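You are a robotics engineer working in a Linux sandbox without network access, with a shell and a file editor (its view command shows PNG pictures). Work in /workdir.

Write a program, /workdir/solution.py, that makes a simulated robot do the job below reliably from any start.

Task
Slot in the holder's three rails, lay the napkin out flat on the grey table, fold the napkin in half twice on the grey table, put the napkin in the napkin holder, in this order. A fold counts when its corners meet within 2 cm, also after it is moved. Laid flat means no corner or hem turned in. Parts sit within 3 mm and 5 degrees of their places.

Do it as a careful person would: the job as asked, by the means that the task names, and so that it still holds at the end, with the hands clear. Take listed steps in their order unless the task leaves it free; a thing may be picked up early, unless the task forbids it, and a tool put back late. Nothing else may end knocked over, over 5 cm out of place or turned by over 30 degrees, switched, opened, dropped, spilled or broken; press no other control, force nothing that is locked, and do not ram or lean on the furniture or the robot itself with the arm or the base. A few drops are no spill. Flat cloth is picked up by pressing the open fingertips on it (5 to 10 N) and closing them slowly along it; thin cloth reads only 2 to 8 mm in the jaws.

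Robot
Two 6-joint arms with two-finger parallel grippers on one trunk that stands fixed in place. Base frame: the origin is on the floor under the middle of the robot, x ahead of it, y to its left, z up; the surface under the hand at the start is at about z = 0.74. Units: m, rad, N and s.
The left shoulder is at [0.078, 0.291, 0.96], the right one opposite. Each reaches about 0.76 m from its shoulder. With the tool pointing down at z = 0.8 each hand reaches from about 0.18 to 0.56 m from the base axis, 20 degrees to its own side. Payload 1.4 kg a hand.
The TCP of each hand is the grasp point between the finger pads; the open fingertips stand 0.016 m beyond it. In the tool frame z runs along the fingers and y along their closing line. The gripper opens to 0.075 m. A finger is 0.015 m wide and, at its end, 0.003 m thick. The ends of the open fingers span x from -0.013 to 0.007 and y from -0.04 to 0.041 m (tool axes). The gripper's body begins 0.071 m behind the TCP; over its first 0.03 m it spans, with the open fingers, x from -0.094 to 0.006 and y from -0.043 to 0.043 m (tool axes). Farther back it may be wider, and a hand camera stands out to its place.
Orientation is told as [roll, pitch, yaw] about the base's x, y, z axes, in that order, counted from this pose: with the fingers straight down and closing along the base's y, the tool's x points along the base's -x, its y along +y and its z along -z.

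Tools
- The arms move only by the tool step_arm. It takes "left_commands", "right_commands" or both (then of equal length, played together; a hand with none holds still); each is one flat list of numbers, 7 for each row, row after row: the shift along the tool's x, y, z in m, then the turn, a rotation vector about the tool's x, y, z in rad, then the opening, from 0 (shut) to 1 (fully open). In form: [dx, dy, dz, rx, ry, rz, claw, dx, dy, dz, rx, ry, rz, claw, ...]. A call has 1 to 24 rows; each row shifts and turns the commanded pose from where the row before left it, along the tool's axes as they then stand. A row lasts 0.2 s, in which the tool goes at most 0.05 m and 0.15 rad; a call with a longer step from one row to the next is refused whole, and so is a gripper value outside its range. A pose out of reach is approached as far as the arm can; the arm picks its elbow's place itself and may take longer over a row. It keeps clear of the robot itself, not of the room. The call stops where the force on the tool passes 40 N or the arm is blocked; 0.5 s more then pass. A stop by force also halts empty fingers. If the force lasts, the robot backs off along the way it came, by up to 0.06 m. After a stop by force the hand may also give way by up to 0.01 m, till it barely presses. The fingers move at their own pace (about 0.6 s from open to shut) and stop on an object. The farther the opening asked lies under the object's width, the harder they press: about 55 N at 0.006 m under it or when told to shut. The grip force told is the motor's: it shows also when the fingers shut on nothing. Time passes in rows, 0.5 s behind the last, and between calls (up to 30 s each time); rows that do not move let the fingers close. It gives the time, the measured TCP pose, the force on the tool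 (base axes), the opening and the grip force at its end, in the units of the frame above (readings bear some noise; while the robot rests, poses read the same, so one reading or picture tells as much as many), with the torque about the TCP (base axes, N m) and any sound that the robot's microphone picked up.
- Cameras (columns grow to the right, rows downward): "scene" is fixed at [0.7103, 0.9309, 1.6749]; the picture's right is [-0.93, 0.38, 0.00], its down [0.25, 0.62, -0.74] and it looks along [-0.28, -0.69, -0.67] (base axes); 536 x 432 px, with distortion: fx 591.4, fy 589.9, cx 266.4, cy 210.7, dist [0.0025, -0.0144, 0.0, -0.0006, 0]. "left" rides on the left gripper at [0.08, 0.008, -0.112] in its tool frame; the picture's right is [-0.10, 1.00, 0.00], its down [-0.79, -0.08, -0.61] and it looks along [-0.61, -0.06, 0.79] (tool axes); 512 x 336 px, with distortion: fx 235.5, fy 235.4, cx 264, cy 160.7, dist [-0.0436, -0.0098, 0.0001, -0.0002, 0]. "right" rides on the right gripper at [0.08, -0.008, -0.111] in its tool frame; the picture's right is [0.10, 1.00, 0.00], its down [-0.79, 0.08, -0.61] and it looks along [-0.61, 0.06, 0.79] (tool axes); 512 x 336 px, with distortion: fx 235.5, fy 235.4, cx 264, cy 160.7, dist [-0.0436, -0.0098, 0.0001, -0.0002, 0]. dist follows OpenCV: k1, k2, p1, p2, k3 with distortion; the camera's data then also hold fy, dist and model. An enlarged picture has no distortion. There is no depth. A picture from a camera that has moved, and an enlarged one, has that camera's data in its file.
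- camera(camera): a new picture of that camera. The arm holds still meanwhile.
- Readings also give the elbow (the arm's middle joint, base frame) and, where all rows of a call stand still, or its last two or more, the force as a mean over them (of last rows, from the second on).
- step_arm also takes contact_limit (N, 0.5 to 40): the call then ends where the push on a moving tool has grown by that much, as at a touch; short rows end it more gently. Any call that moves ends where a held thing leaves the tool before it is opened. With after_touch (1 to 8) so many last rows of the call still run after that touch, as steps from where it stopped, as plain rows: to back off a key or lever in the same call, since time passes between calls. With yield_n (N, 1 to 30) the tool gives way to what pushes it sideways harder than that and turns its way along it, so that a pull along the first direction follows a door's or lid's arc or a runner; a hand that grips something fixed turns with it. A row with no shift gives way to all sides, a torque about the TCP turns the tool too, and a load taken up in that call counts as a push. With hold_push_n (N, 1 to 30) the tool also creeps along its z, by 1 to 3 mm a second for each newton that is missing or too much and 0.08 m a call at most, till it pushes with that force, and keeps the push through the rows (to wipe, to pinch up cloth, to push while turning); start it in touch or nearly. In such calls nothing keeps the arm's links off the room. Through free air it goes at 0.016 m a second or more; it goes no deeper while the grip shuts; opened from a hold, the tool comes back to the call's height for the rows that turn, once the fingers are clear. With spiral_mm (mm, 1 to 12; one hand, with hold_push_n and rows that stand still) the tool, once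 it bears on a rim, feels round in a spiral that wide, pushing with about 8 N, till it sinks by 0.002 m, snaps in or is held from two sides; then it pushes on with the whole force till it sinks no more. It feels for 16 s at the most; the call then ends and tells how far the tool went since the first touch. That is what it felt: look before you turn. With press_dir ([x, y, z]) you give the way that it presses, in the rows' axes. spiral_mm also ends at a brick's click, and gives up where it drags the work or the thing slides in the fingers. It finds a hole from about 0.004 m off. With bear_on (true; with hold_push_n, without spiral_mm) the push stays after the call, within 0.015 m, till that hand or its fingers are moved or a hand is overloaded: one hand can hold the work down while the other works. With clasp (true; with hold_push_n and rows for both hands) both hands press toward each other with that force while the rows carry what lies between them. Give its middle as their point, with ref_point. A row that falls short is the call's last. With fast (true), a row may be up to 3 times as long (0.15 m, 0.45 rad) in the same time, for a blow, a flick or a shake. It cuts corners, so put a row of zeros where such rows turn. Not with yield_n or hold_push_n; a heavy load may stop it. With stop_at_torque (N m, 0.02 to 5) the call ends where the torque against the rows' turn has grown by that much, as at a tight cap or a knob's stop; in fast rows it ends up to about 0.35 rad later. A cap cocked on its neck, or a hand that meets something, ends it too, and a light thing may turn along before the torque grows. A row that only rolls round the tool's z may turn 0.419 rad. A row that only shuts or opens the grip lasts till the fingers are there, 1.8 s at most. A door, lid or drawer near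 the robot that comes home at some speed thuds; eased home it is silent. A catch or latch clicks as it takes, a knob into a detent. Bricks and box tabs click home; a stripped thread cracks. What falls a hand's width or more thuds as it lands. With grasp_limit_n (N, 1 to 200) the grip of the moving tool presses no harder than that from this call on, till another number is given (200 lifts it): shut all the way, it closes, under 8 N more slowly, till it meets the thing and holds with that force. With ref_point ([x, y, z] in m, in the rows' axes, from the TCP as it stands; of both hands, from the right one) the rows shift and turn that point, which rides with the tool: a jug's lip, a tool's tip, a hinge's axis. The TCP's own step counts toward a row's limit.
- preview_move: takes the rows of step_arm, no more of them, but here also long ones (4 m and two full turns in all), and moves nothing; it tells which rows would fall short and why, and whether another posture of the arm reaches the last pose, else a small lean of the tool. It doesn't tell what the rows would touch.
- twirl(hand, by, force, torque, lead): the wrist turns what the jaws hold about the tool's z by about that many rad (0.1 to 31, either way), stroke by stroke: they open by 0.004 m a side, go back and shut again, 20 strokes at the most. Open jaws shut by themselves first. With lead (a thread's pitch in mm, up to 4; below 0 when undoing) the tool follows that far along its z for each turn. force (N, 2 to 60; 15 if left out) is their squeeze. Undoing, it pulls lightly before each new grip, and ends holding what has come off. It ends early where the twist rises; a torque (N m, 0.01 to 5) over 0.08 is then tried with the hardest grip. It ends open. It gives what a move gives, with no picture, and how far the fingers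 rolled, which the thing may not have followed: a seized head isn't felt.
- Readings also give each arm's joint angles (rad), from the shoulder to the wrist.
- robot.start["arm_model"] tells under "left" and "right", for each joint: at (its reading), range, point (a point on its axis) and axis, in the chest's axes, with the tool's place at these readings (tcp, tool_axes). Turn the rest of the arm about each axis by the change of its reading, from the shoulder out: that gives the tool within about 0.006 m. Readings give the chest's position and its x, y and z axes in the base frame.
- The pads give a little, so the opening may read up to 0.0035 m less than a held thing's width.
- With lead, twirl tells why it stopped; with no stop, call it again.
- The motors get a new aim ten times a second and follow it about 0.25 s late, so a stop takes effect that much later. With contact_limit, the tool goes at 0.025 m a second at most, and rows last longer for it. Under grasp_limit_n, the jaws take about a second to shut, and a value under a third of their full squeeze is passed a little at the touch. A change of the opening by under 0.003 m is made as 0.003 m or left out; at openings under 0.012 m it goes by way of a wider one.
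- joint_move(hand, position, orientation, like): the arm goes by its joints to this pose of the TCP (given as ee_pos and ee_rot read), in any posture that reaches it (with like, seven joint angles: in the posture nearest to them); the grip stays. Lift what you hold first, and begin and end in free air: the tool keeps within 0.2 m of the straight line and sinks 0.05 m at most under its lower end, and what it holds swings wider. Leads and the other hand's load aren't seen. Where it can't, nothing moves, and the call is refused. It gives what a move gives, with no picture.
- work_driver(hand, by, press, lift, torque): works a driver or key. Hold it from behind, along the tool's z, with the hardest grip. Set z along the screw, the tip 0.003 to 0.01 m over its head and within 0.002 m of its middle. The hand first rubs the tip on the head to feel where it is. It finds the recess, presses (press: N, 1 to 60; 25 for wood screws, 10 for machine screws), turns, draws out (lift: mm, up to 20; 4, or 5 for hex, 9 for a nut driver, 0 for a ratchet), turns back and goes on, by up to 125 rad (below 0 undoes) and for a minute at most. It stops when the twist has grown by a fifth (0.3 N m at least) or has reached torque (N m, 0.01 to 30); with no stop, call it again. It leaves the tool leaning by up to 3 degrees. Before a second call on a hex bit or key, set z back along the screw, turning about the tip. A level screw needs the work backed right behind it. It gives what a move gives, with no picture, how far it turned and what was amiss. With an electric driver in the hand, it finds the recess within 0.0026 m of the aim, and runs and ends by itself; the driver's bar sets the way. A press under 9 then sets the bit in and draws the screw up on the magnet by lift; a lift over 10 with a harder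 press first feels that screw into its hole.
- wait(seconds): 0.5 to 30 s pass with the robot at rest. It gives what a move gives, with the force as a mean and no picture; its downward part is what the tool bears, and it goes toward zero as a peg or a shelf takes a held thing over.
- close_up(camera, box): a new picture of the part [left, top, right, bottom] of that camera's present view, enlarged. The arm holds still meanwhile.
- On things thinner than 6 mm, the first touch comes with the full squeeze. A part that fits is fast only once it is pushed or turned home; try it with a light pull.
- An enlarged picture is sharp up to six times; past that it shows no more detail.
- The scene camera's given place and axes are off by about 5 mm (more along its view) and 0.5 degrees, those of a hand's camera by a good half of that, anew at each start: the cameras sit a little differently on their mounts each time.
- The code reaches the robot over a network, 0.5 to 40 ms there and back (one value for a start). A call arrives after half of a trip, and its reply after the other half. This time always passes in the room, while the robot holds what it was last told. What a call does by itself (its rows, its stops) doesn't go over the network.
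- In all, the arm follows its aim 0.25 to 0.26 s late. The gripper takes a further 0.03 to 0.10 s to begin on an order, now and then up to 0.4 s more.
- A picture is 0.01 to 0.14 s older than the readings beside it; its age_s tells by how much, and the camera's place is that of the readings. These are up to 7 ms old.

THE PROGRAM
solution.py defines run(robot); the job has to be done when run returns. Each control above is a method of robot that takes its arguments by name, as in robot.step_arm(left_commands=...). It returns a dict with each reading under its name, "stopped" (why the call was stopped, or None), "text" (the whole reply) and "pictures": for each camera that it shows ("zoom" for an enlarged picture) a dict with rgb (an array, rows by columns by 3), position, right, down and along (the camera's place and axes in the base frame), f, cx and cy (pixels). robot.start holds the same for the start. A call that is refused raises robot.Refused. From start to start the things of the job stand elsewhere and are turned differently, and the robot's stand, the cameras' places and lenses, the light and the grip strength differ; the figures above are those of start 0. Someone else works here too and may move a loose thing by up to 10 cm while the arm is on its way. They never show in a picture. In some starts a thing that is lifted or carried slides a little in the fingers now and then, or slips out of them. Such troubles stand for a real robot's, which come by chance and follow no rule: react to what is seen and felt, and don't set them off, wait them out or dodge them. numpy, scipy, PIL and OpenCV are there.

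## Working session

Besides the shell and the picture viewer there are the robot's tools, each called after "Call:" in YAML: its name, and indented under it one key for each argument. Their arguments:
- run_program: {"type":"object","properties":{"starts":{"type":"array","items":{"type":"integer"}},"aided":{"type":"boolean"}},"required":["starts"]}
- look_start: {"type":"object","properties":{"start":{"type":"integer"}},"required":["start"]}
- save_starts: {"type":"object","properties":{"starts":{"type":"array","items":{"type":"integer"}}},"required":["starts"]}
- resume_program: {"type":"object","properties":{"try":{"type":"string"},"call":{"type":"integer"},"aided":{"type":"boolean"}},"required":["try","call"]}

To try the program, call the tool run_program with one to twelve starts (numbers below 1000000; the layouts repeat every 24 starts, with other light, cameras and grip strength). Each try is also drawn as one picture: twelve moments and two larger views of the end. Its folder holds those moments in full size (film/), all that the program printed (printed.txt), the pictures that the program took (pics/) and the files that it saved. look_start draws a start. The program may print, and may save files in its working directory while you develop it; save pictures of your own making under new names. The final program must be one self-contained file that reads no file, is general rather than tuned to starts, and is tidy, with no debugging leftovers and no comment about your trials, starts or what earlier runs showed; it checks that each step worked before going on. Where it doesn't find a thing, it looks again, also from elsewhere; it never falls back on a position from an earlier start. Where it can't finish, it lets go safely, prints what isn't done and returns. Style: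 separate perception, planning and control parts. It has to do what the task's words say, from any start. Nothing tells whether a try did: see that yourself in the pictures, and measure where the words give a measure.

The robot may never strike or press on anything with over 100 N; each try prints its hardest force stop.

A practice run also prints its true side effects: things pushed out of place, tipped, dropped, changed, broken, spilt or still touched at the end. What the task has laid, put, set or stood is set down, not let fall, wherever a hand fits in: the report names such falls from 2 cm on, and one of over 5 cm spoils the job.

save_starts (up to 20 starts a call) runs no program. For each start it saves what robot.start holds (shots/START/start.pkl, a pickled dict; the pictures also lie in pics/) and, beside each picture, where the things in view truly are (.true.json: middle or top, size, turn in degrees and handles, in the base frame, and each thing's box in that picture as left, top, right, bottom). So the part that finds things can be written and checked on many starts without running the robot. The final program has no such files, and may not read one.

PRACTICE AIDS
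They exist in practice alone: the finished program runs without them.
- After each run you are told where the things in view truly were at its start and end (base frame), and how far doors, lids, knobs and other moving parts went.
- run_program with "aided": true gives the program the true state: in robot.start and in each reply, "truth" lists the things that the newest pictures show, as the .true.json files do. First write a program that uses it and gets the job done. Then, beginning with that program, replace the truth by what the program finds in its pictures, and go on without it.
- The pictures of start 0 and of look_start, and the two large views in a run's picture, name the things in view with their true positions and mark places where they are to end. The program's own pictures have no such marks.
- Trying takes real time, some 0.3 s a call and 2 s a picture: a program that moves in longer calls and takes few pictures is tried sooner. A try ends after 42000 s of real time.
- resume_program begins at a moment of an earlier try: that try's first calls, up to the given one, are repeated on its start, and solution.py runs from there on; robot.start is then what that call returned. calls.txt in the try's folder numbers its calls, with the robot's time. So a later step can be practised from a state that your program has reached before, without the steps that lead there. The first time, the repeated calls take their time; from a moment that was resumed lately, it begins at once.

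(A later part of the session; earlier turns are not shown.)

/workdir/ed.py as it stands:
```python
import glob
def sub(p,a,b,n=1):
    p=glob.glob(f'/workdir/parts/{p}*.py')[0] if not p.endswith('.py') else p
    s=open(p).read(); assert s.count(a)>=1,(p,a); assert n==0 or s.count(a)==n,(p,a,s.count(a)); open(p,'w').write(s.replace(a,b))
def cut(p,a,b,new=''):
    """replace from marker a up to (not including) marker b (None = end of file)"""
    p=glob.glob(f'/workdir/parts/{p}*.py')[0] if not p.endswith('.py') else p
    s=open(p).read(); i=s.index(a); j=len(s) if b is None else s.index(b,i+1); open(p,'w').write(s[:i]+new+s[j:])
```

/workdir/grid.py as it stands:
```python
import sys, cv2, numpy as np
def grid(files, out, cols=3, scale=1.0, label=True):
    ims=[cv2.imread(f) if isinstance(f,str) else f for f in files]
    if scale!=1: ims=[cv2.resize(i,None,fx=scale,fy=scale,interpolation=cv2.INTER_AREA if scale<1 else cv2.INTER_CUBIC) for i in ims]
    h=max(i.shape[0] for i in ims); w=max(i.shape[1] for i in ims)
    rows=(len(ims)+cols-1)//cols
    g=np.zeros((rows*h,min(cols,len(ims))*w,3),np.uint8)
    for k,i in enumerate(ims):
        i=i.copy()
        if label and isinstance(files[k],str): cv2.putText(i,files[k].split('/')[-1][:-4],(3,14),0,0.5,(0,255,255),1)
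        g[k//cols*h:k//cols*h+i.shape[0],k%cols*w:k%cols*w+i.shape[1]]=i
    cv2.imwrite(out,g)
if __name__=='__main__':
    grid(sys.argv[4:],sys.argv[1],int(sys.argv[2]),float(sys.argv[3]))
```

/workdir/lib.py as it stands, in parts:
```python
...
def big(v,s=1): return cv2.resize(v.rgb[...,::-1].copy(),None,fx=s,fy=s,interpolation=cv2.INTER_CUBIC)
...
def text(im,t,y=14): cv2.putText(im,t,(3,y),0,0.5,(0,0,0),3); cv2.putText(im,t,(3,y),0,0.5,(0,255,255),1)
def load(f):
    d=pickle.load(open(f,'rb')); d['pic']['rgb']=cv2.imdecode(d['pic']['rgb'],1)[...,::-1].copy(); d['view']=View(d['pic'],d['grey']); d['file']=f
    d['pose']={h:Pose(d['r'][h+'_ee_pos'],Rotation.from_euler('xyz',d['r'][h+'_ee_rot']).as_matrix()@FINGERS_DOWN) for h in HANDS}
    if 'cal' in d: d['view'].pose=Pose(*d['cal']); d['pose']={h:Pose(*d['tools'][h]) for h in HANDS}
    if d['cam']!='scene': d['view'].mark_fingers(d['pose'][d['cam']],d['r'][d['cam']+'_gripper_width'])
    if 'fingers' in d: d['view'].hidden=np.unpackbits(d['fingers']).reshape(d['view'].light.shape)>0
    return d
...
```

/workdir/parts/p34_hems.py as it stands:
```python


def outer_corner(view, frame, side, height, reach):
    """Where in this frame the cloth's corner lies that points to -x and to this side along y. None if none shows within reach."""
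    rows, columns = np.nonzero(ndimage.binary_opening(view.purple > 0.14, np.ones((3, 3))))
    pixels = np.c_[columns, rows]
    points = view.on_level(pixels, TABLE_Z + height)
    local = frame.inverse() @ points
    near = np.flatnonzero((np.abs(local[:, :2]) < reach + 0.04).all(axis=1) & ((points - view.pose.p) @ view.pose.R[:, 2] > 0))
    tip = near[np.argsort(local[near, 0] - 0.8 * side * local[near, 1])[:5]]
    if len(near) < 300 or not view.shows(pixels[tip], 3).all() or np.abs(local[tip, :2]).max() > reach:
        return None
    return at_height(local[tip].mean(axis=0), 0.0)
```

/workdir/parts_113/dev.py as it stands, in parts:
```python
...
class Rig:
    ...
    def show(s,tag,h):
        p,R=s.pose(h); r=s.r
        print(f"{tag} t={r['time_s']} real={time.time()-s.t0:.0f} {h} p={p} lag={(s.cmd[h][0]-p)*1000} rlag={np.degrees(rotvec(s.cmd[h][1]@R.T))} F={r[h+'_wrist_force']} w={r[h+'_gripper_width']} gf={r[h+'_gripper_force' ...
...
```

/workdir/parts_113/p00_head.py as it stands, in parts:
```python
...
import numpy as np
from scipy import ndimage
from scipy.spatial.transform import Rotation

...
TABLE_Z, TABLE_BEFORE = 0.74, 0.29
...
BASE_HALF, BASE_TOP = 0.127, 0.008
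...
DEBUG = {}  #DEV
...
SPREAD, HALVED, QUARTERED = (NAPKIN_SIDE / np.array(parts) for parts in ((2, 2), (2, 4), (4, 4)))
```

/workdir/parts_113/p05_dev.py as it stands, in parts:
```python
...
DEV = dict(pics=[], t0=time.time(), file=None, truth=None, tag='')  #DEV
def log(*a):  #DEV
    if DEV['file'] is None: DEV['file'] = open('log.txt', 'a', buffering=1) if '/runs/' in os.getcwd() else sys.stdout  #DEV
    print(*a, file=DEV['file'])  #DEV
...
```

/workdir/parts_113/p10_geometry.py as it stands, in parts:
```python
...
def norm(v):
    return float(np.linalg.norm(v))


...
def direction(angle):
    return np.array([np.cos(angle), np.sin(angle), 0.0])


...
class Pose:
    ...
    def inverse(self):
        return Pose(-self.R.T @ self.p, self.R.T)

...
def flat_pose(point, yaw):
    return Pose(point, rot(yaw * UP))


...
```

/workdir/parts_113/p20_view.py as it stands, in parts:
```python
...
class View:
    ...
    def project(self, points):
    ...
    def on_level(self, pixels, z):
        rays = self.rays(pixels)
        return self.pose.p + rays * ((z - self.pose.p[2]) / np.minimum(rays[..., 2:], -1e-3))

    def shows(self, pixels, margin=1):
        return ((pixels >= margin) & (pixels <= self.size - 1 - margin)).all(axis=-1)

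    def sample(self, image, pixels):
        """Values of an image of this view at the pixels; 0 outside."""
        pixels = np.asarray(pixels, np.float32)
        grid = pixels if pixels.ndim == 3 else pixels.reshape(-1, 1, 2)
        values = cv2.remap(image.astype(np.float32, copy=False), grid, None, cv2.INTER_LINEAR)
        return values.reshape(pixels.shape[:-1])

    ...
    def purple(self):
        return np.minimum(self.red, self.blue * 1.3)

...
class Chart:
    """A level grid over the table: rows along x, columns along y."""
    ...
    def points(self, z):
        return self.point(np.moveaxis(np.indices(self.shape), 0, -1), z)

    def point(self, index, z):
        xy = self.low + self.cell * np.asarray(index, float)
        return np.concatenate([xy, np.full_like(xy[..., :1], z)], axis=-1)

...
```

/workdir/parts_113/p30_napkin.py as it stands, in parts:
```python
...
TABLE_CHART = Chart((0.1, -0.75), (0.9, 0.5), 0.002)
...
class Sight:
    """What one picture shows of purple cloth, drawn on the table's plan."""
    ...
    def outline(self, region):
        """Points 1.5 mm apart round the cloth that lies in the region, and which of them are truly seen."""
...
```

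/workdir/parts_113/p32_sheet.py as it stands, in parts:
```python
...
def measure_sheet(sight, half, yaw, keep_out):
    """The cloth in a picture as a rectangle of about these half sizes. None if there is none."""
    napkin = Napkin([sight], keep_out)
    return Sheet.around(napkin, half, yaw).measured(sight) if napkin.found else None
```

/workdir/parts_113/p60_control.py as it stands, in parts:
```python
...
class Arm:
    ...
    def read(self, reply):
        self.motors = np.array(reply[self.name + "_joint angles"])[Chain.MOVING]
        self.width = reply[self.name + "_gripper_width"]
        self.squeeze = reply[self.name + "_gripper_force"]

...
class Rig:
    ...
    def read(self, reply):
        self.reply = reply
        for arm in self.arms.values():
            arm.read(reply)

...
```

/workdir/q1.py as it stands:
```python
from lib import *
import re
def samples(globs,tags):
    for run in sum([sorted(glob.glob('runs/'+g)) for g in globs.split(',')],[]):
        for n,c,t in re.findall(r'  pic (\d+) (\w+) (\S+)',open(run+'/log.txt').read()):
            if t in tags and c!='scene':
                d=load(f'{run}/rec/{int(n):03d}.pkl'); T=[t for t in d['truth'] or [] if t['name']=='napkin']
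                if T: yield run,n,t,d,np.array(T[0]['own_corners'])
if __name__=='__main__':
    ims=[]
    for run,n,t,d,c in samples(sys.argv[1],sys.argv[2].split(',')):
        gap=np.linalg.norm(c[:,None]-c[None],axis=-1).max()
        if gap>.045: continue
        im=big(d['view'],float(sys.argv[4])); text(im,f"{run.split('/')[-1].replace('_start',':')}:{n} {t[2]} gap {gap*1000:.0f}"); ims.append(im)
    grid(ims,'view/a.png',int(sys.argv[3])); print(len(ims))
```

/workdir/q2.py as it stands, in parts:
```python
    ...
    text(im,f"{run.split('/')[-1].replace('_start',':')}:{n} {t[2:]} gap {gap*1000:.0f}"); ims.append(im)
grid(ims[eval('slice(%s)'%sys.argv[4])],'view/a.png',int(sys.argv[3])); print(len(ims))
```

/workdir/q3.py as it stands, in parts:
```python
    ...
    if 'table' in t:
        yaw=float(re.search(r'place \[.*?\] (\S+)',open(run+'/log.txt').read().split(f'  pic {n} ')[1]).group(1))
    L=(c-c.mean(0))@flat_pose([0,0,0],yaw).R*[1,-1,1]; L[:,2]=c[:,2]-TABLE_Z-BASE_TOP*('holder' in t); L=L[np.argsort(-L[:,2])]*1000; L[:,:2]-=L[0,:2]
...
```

```bash
cd /workdir && sed -n '/^class Chart/,/^TABLE_CHART/p' parts/p20* && cat >> parts/p34_hems.py <<'E'


def layer_corners(view, frame):
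    """Where in this frame, whose x points out of a folded napkin's open corner, the corners of its layers show.

    The lower layers show as tips of the outline. The top one ends where a wedge no longer fits in between the edges' shadows."""
    chart = Chart((-0.075, -0.055), (0.035, 0.055), 0.00025)
    pixels = view.project(frame @ chart.points(0.001))
    shown = view.shows(pixels, 4)
    parts = ndimage.label(ndimage.binary_opening(view.sample(view.purple, pixels) > 0.14, np.ones((5, 5))))[0]
    cloth = ndimage.binary_fill_holes(parts == 1 + np.bincount(parts.ravel(), minlength=2)[1:].argmax())
    inner = ndimage.binary_erosion(cloth & shown, iterations=6)
    if inner.sum() < 5000:
        return None
    shade = np.log(view.rgb.sum(axis=2, dtype=np.float32) + 10)
    steep = view.sample(ndimage.gaussian_gradient_magnitude(shade - cv2.GaussianBlur(shade, (0, 0), 4.0), 1.5), pixels)
    edges = np.clip(steep / np.median(steep[inner]) - DEBUG.get('k', 3.0), 0, 1)
    wedge = cv2.fillConvexPoly(np.zeros((81, 81), np.float32), np.array([[40, 80], [0, 0], [80, 0]]), 1.0)
    crossed = cv2.filter2D(np.maximum(edges, ~cloth) * shown, -1, wedge, anchor=(40, 80))
    clear = np.argwhere(inner & (crossed < DEBUG.get('n', 25)))
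    reach = (cloth * np.arange(len(cloth))[:, None]).max(axis=0)
    tips = [(reach[column], column) for column in signal.find_peaks(reach, prominence=4)[0] if shown[reach[column], column]]
    DEBUG['stack'] = (edges * cloth, cloth, clear, tips)  #DEV
    if len(clear) == 0 or not tips:
        return None
    top = view.on_level(pixels[tuple(clear[-1])], frame.p[2] + 0.006)
    return np.array([frame.inverse() @ top] + [chart.point(np.array(tip), 0.001) for tip in tips])
E
python - <<'E'
from ed import *
sub('p00',"from scipy import ndimage\n","from scipy import ndimage, signal\n")
E
cat > q4.py <<'E'
from q1 import *
import os
tags=sys.argv[2].split(',')
for a in sys.argv[4:]: k,v=a.split('='); DEBUG[k]=float(v)
ims=[];res={}
for run,n,t,d,c in samples(sys.argv[1],tags):
    gap=np.linalg.norm(c[:,None]-c[None],axis=-1).max(); v=d['view']
    if gap>.06 or v.focal[0]<400: continue
    yaw=-np.pi/2
    if 'table' in t: yaw=float(re.search(r'place \[.*?\] (\S+)',open(run+'/log.txt').read().split(f'  pic {n} ')[1]).group(1))
    z=TABLE_Z+BASE_TOP*('holder' in t)
    frame=flat_pose(v.on_level(v.size/2*[1,1.1 if 'low' in t else 1],z)+.014*direction(yaw-np.pi/4),yaw-np.pi/4)
    DEBUG.pop('stack',0); P=layer_corners(v,frame); est=np.nan if P is None else np.linalg.norm(P[:,None]-P[None],axis=-1).max()
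    res.setdefault(t,[]).append(f'{gap*1000:.0f}/{est*1000:.0f}')
    if 'stack' in DEBUG:
        e,cl,clear,tips=DEBUG['stack']; im=cv2.cvtColor((cl*80+e*170).astype(np.uint8),8)
        for r,cc in tips: cv2.circle(im,(int(cc),int(r)),6,(0,0,255),-1)
        if len(clear): cv2.circle(im,tuple(int(x) for x in clear[-1][::-1]),6,(0,255,0),-1)
        im=cv2.resize(im[120:400],None,fx=.6,fy=.6,interpolation=cv2.INTER_AREA); text(im,f"{run[5:].replace('_start',':')}:{n} {t[2]}{t[-3]} {gap*1000:.0f}/{est*1000:.0f}"); ims.append(im)
for t,r in res.items(): print(t,' '.join(sorted(r,key=lambda s:int(s.split('/')[0]))))
grid(ims[eval('slice(%s)'%sys.argv[3])],'view/a.png',7)
E
python q4.py '104*,109*,11[0-2]*' s-table-top,s-holder-top 0,50
```

```text
class Chart:
    """A level grid over the table: rows along x, columns along y."""

    def __init__(self, low, high, cell):
        self.low, self.cell = np.array(low[:2], float), cell
        self.shape = tuple(np.ceil((np.array(high[:2]) - self.low) / cell).astype(int) + 1)

    def points(self, z):
        return self.point(np.moveaxis(np.indices(self.shape), 0, -1), z)

    def point(self, index, z):
        xy = self.low + self.cell * np.asarray(index, float)
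        return np.concatenate([xy, np.full_like(xy[..., :1], z)], axis=-1)

    def index(self, points):
        return (np.asarray(points, float)[..., :2] - self.low) / self.cell

    def draw(self, view, image, z):
        return view.sample(image, view.project(self.points(z)))


def find_steps(view, image, points, along, toward, reach, least):
    """Looks across model edges for the image's rise in the direction toward.

    Gives the pixels found, the edges' normals in the picture, and which of them count."""
    pixels = view.project(points)
    tangent = view.project(points + 1e-3 * along) - pixels
    tangent /= np.maximum(np.linalg.norm(tangent, axis=1, keepdims=True), 1e-9)
    normal = tangent[:, ::-1] * [1, -1]
    normal *= np.where(((view.project(points + 1e-3 * toward) - pixels) * normal).sum(axis=1) < 0, -1, 1)[:, None]
    offsets = np.arange(-reach - 3, reach + 3.01, 0.5)
    lines = pixels[:, None] + offsets[None, :, None] * normal[:, None]
    profile = sum(view.sample(image, lines + side * tangent[:, None]) for side in (-1.5, 0, 1.5)) / 3
    rise = ndimage.gaussian_filter1d(profile, 2.0, axis=1, order=1)[:, 5:-5] * 6
    best = (rise * (1 - 0.3 * (offsets[5:-5] / (reach + 1)) ** 2))[:, 1:-1].argmax(axis=1) + 1
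    before, peak, after = (rise[np.arange(len(best)), best + i] for i in (-1, 0, 1))
    fine = np.clip(0.5 * (before - after) / np.minimum(before - 2 * peak + after, -1e-6), -1, 1)
    found = pixels + (offsets[5:-5][best] + 0.5 * fine)[:, None] * normal
    return found, normal, view.shows(found, 4) & view.shows(pixels, 4) & (peak > least)


def fit_edges(view, frame, points, found, normal, guess, slack, pivot, scale):
    """Moves a frame so that its points fall on the edges found.

    slack tells how far it may well be from the guess (shift, then turn about the pivot).
    Gives the frame, the errors in pixels and the fit's covariance for errors of one pixel."""
    def pose_of(v):
        return guess.turned(v[3:], pivot).shifted(v[:3])

    def misfit(v):
        return ((view.project(pose_of(v) @ points) - found) * normal).sum(axis=1)

    turn = rotvec(frame.R @ guess.R.T)
    v = np.r_[frame.p - guess.turned(turn, pivot).p, turn]
    for _ in range(6):
        errors = misfit(v)
        slopes = np.array([(misfit(v + 1e-5 * axis) - errors) / 1e-5 for axis in np.eye(6)]).T
        weights = 1 / (1 + (errors / scale) ** 2) ** 2 / max(scale, 1.0) ** 2
        normal_matrix = slopes.T @ (weights[:, None] * slopes) + np.diag(1 / np.square(slack))
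        v = v - np.linalg.solve(normal_matrix, slopes.T @ (weights * errors) + v / np.square(slack))
    return pose_of(v), misfit(v), np.linalg.inv(normal_matrix)
s-table-top 9/7 9/9 10/9 11/6 11/11 12/9 12/9 13/13 15/14 17/8 17/15 18/10 19/12 20/20 22/11 22/6 22/17 27/28 27/10 28/12 29/29 33/22 35/10 41/nan 42/38
s-holder-top 6/5 8/5 9/6 10/7 13/12 17/nan 19/11 19/nan 19/nan 22/5 25/20 26/82 29/12 37/36 38/20 40/31 47/5
```

View /workdir/view/a.png

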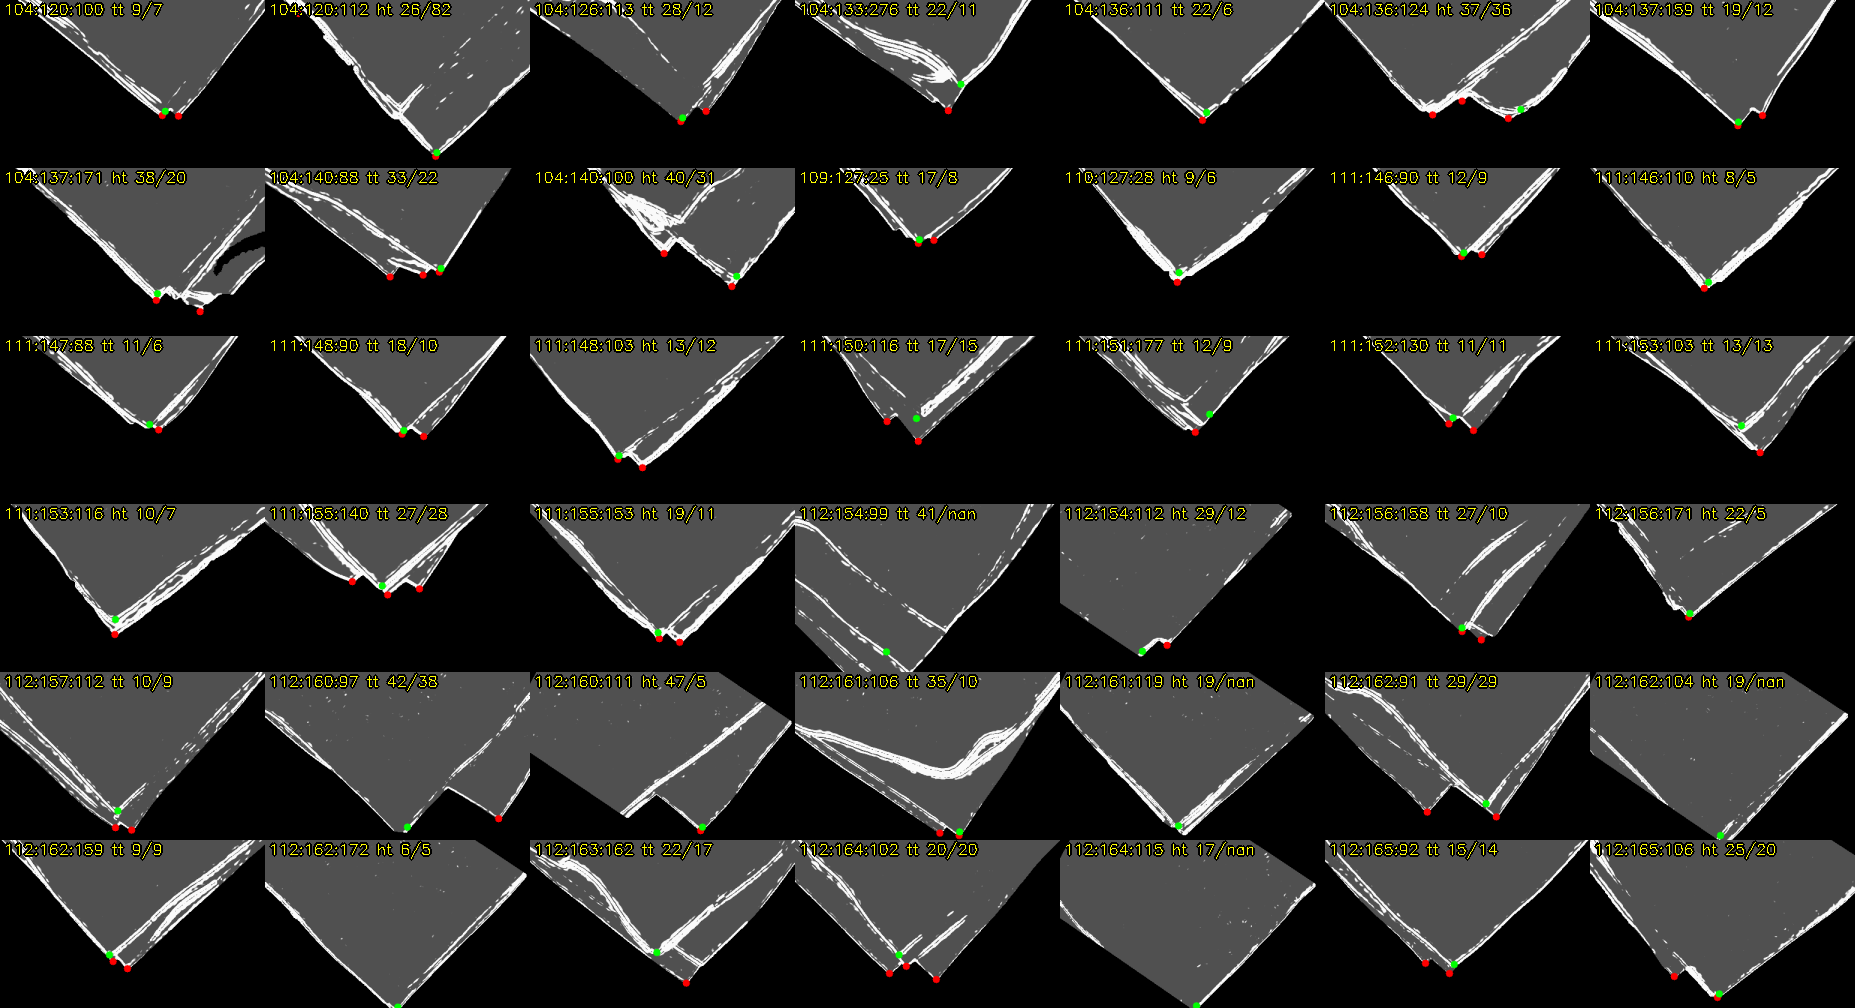

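```bash
cd /workdir && python - <<'E'
from ed import *
sub('p34',"np.zeros((81, 81), np.float32), np.array([[40, 80], [0, 0], [80, 0]]), 1.0)","np.zeros((141, 61), np.float32), np.array([[30, 140], [0, 70], [0, 0], [60, 0], [60, 70]]), 1.0)")
sub('p34',"anchor=(40, 80))","anchor=(30, 140))")
E
python q4.py '104*,109*,11[0-2]*' s-table-low,s-holder-low 0,50
```

```text
s-table-low 9/8 9/10 10/9 11/12 11/11 12/11 12/13 13/15 15/15 17/17 17/16 18/12 19/13 20/20 22/16 22/6 22/22 27/28 27/17 28/12 29/30 33/22 35/42 41/45 42/42
s-holder-low 6/6 8/8 9/7 10/46 13/42 17/15 19/10 19/36 19/20 22/24 25/68 26/25 29/31 37/37 38/9 40/43 47/45
```

View /workdir/view/a.png

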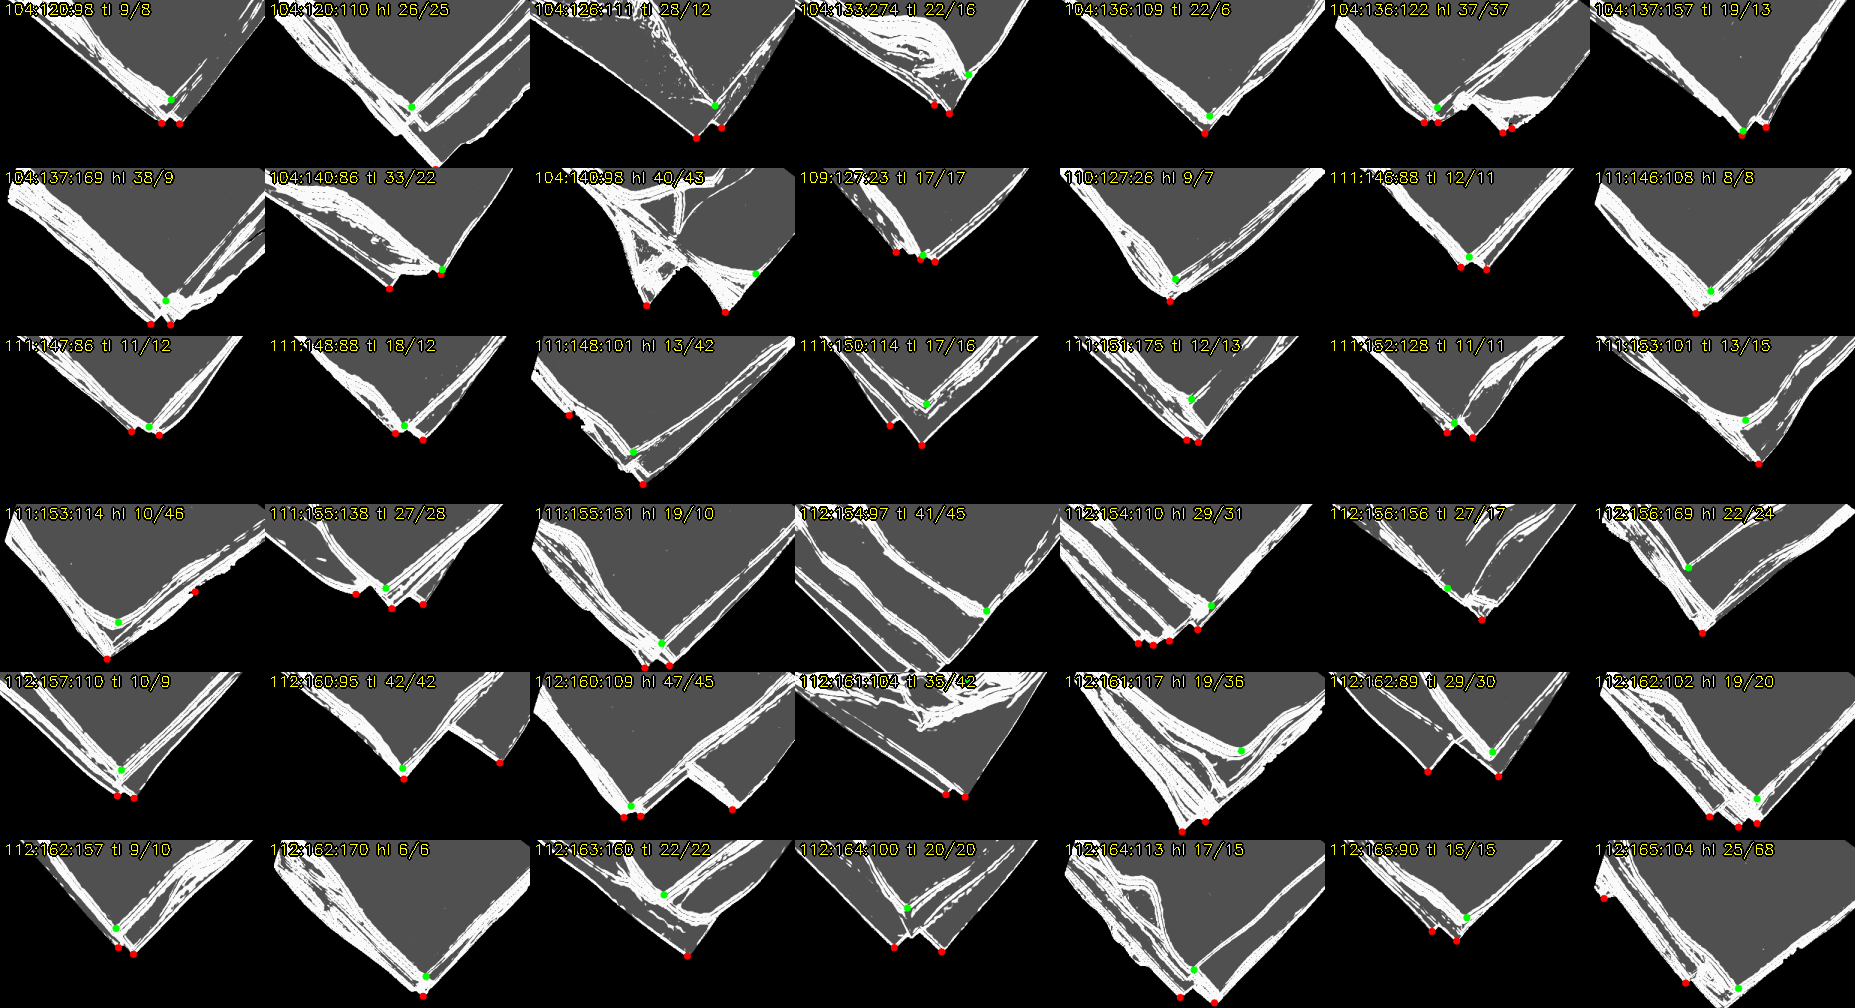

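```bash
cd /workdir && cat > t1.py <<'E'
from lib import *
ims=[];ims2=[]
for r,n in (('111_start148',101),('111_start153',114),('112_start165',104),('111_start155',151),('104_start137',169)):
    d=load(f'runs/{r}/rec/{n:03d}.pkl'); v=d['view']; im=np.clip(big(v,.75)*1.5,0,255).astype(np.uint8); text(im,f'{r} {np.median(v.purple[v.purple>.14]):.2f}'); ims.append(im)
    ims2.append(cv2.resize(cv2.applyColorMap(np.clip(v.purple*400,0,255).astype(np.uint8),cv2.COLORMAP_JET),im.shape[1::-1]))
grid(ims+ims2,'view/a.png',5)
E
python t1.py
```

```text
(no output)
```

View /workdir/view/a.png

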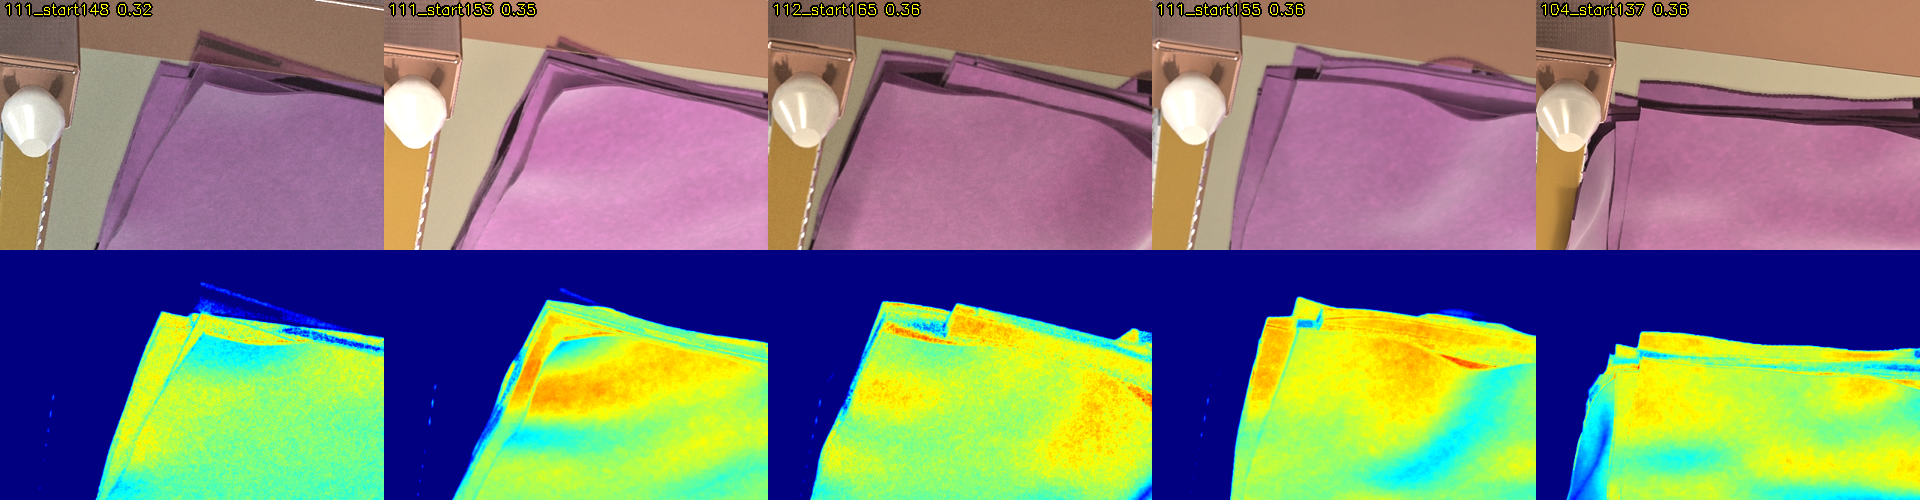

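```bash
cd /workdir && for s in 157 163; do grep -v "^    t=\|cal chi\|  holder left\|RESYNC\|  pic \|HEM\|pressed\|ROUTE" runs/112_start$s/log.txt | cut -c1-170 | grep -A22 "FOLD2 True" | head -30; echo; done; python - <<'E'
from q1 import *
for run,n,t,d,c in samples('11[0-2]*',['w-table-top','w-holder-top']):
    gap=np.linalg.norm(c[:,None]-c[None],axis=-1).max(); v=d['view']
    if gap>.06: continue
    z=TABLE_Z+BASE_TOP*('holder' in t)+.006
    s=measure_sheet(Sight(v,z),QUARTERED,-np.pi/2 if 'holder' in t else np.pi,TABLE_CHART.points(0)[...,1]>c[0,1]+.22)
    print(run[-3:],t[2],round(gap*1000),s and ((s.half*2000).round().astype(int).tolist(),round(np.nanmax(s.faults)*1000),int(np.isnan(s.faults).sum())),end='; ')
E
```

```text
FOLD2 True
CHECKPOINT quarter_401 call 401
SLIDE [('right', array([ 0.47 , -0.151,  0.74 ]), array([ 0.471, -0.195,  0.74 ]), 1.2)]
NAPKIN check4 open 0.26 top 0.758 [[382, -206, 743], [379, -209, 745], [374, -209, 741], [373, -216, 741]] sides [14.  5.  6.  7.]
GAPS4 xy gaps [ 4.  5.  7.  9.  9. 13.]
SHEET [ 480. -193.] -2.22 [153. 171.] rim [7. 6. 4. 3. 3.] unseen 0 place [ 471. -195.] -2.18
PUT False
NAPKIN check1 open 0.26 top 0.758 [[382, -206, 743], [379, -209, 745], [374, -209, 741], [373, -216, 741]] sides [14.  5.  6.  7.]
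GAPS1 xy gaps [ 4.  5.  7.  9.  9. 13.]
SHEET [ 474. -222.] -1.17 [295. 323.] rim [154. 143. 132. 130. 122.] unseen 4 place [ 387. -177.] 0.0
CHECKPOINT round_418 call 418
AREA 0.26
  hems [(np.float64(1.3), [0.6, -0.18], [0.5, -0.32]), (np.float64(1.7), [0.37, -0.23], [0.5, -0.32]), (np.float64(3.3), [0.46, -0.09], [0.5, -0.32])] 4.5
SLIDE [('right', array([ 0.46 , -0.166,  0.74 ]), array([ 0.346, -0.069,  0.74 ]), 0.6)]
NAPKIN check1 open 0.25 top 0.761 [[320, -154, 743], [319, -159, 745], [316, -160, 741], [319, -167, 741]] sides [13.  5.  5.  8.]
GAPS1 xy gaps [ 3.  5.  7.  8.  8. 13.]
SHEET [372.   8.] -0.34 [313. 330.] rim [226. 214. 205. 203. 197.] unseen 2 place [ 387. -177.] 0.0
CHECKPOINT round_430 call 430
AREA 0.25
  hems [(np.float64(4.7), [0.48, -0.01], [0.32, -0.17]), (np.float64(5.0), [0.48, -0.01], [0.32, -0.03]), (np.float64(5.7), [0.32, -0.17], [0.49, -0.17])] 5.9
SLIDE [('right', array([ 0.41 , -0.132,  0.74 ]), array([ 0.437, -0.147,  0.74 ]), 0.79)]
NAPKIN check1 open 0.26 top 0.761 [[369, -212, 742], [371, -218, 745], [367, -219, 741], [373, -222, 741]] sides [11.  7.  6.  7.]
GAPS1 xy gaps [ 4.  4.  6.  7.  7. 11.]

FOLD2 True
CHECKPOINT quarter_585 call 585
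SLIDE [('right', array([ 0.48 , -0.129,  0.74 ]), array([ 0.481, -0.139,  0.74 ]), 1.2)]
NAPKIN check4 open 0.26 top 0.759 [[365, -128, 751], [360, -138, 750], [359, -129, 741], [364, -136, 749]] sides [ 8. 11. 13. 12.]
GAPS4 xy gaps [ 4.  6.  8.  9.  9. 11.]
SHEET [ 481. -141.] -2.5 [157. 168.] rim [9. 8. 6. 6. 5.] unseen 0 place [ 481. -139.] -2.11
SLIDE [('right', array([ 0.481, -0.141,  0.74 ]), array([ 0.481, -0.139,  0.74 ]), 1.02)]
NAPKIN check4 open 0.26 top 0.759 [[385, -225, 750], [388, -233, 748], [381, -227, 741], [391, -232, 748]] sides [ 9.  9. 12. 13.]
GAPS4 xy gaps [ 3.  4.  9.  9.  9. 11.]
SHEET [ 485. -152.] -1.67 [151. 165.] rim [11. 11.  9.  8.  7.] unseen 0 place [ 481. -139.] -1.48
PUT False
NAPKIN check1 open 0.26 top 0.759 [[385, -225, 750], [388, -233, 748], [381, -227, 741], [391, -232, 748]] sides [ 9.  9. 12. 13.]
GAPS1 xy gaps [ 3.  4.  9.  9.  9. 11.]
SHEET [ 565. -175.] -0.01 [329. 191.] rim [104.  92.  77.  66.  49.] unseen 16 place [ 410. -125.] 0.0
CHECKPOINT round_612 call 612
AREA 0.25
  hems [(np.float64(2.1), [0.39, -0.07], [0.38, -0.23]), (np.float64(2.1), [0.39, -0.07], [0.54, -0.24]), (np.float64(2.4), [0.57, -0.08], [0.54, -0.24])] 2.1
GRIPS [([0.391, -0.068], 1.2, 0.0), ([0.38, -0.229], 1.5, 0.0)] towardn*:-2
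  re-aim right [3. 1. 0.] 1.5 -> 1.5
  slips {'left': np.float64(0.1), 'right': np.float64(0.6)}
  widths {'left': 0.0022, 'right': 0.0018} 0.046
  stretch 0.195 reached 0.110 0.0022 0.0014
NAPKIN z-hang open 0.13 top 1.085 [[481, -122, 981], [439, -48, 883], [435, -23, 893], [505, -178, 1051]] sides [ 93. 130.  27. 232.]

127 h 9 ([172, 161], 10, 10); 146 t 12 ([176, 171], 5, 12); 146 h 8 ([172, 163], 8, 9); 147 t 11 ([174, 170], 8, 12); 148 t 18 ([174, 167], 10, 13); 148 h 13 ([172, 160], 10, 10); 150 t 17 ([175, 169], 5, 10); 151 t 12 ([167, 171], 6, 10); 152 t 11 ([176, 169], 7, 13); 153 t 13 ([166, 172], 9, 15); 153 h 10 ([170, 160], 5, 10); 155 t 27 ([177, 187], 11, 11); 155 h 19 ([174, 171], 9, 10); 154 t 41 ([176, 175], 18, 4); 154 h 29 ([170, 155], 6, 14); 156 t 27 ([163, 172], 12, 5); 156 h 22 ([166, 165], 5, 7); 157 t 10 ([167, 175], 12, 7); 160 t 42 ([176, 175], 16, 11); 160 h 47 ([179, 158], 7, 20); 161 t 35 ([175, 170], 7, 8); 161 h 19 ([172, 160], 12, 19); 162 t 29 ([173, 184], 9, 8); 162 h 19 ([171, 161], 9, 19); 162 t 9 ([165, 169], 7, 3); 162 h 6 ([167, 159], 10, 14); 163 t 22 ([170, 171], 10, 1); 164 t 20 ([170, 181], 15, 2); 164 h 17 ([172, 159], 6, 20); 165 t 15 ([173, 179], 11, 6); 165 h 25 ([168, 167], 4, 10); 
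```

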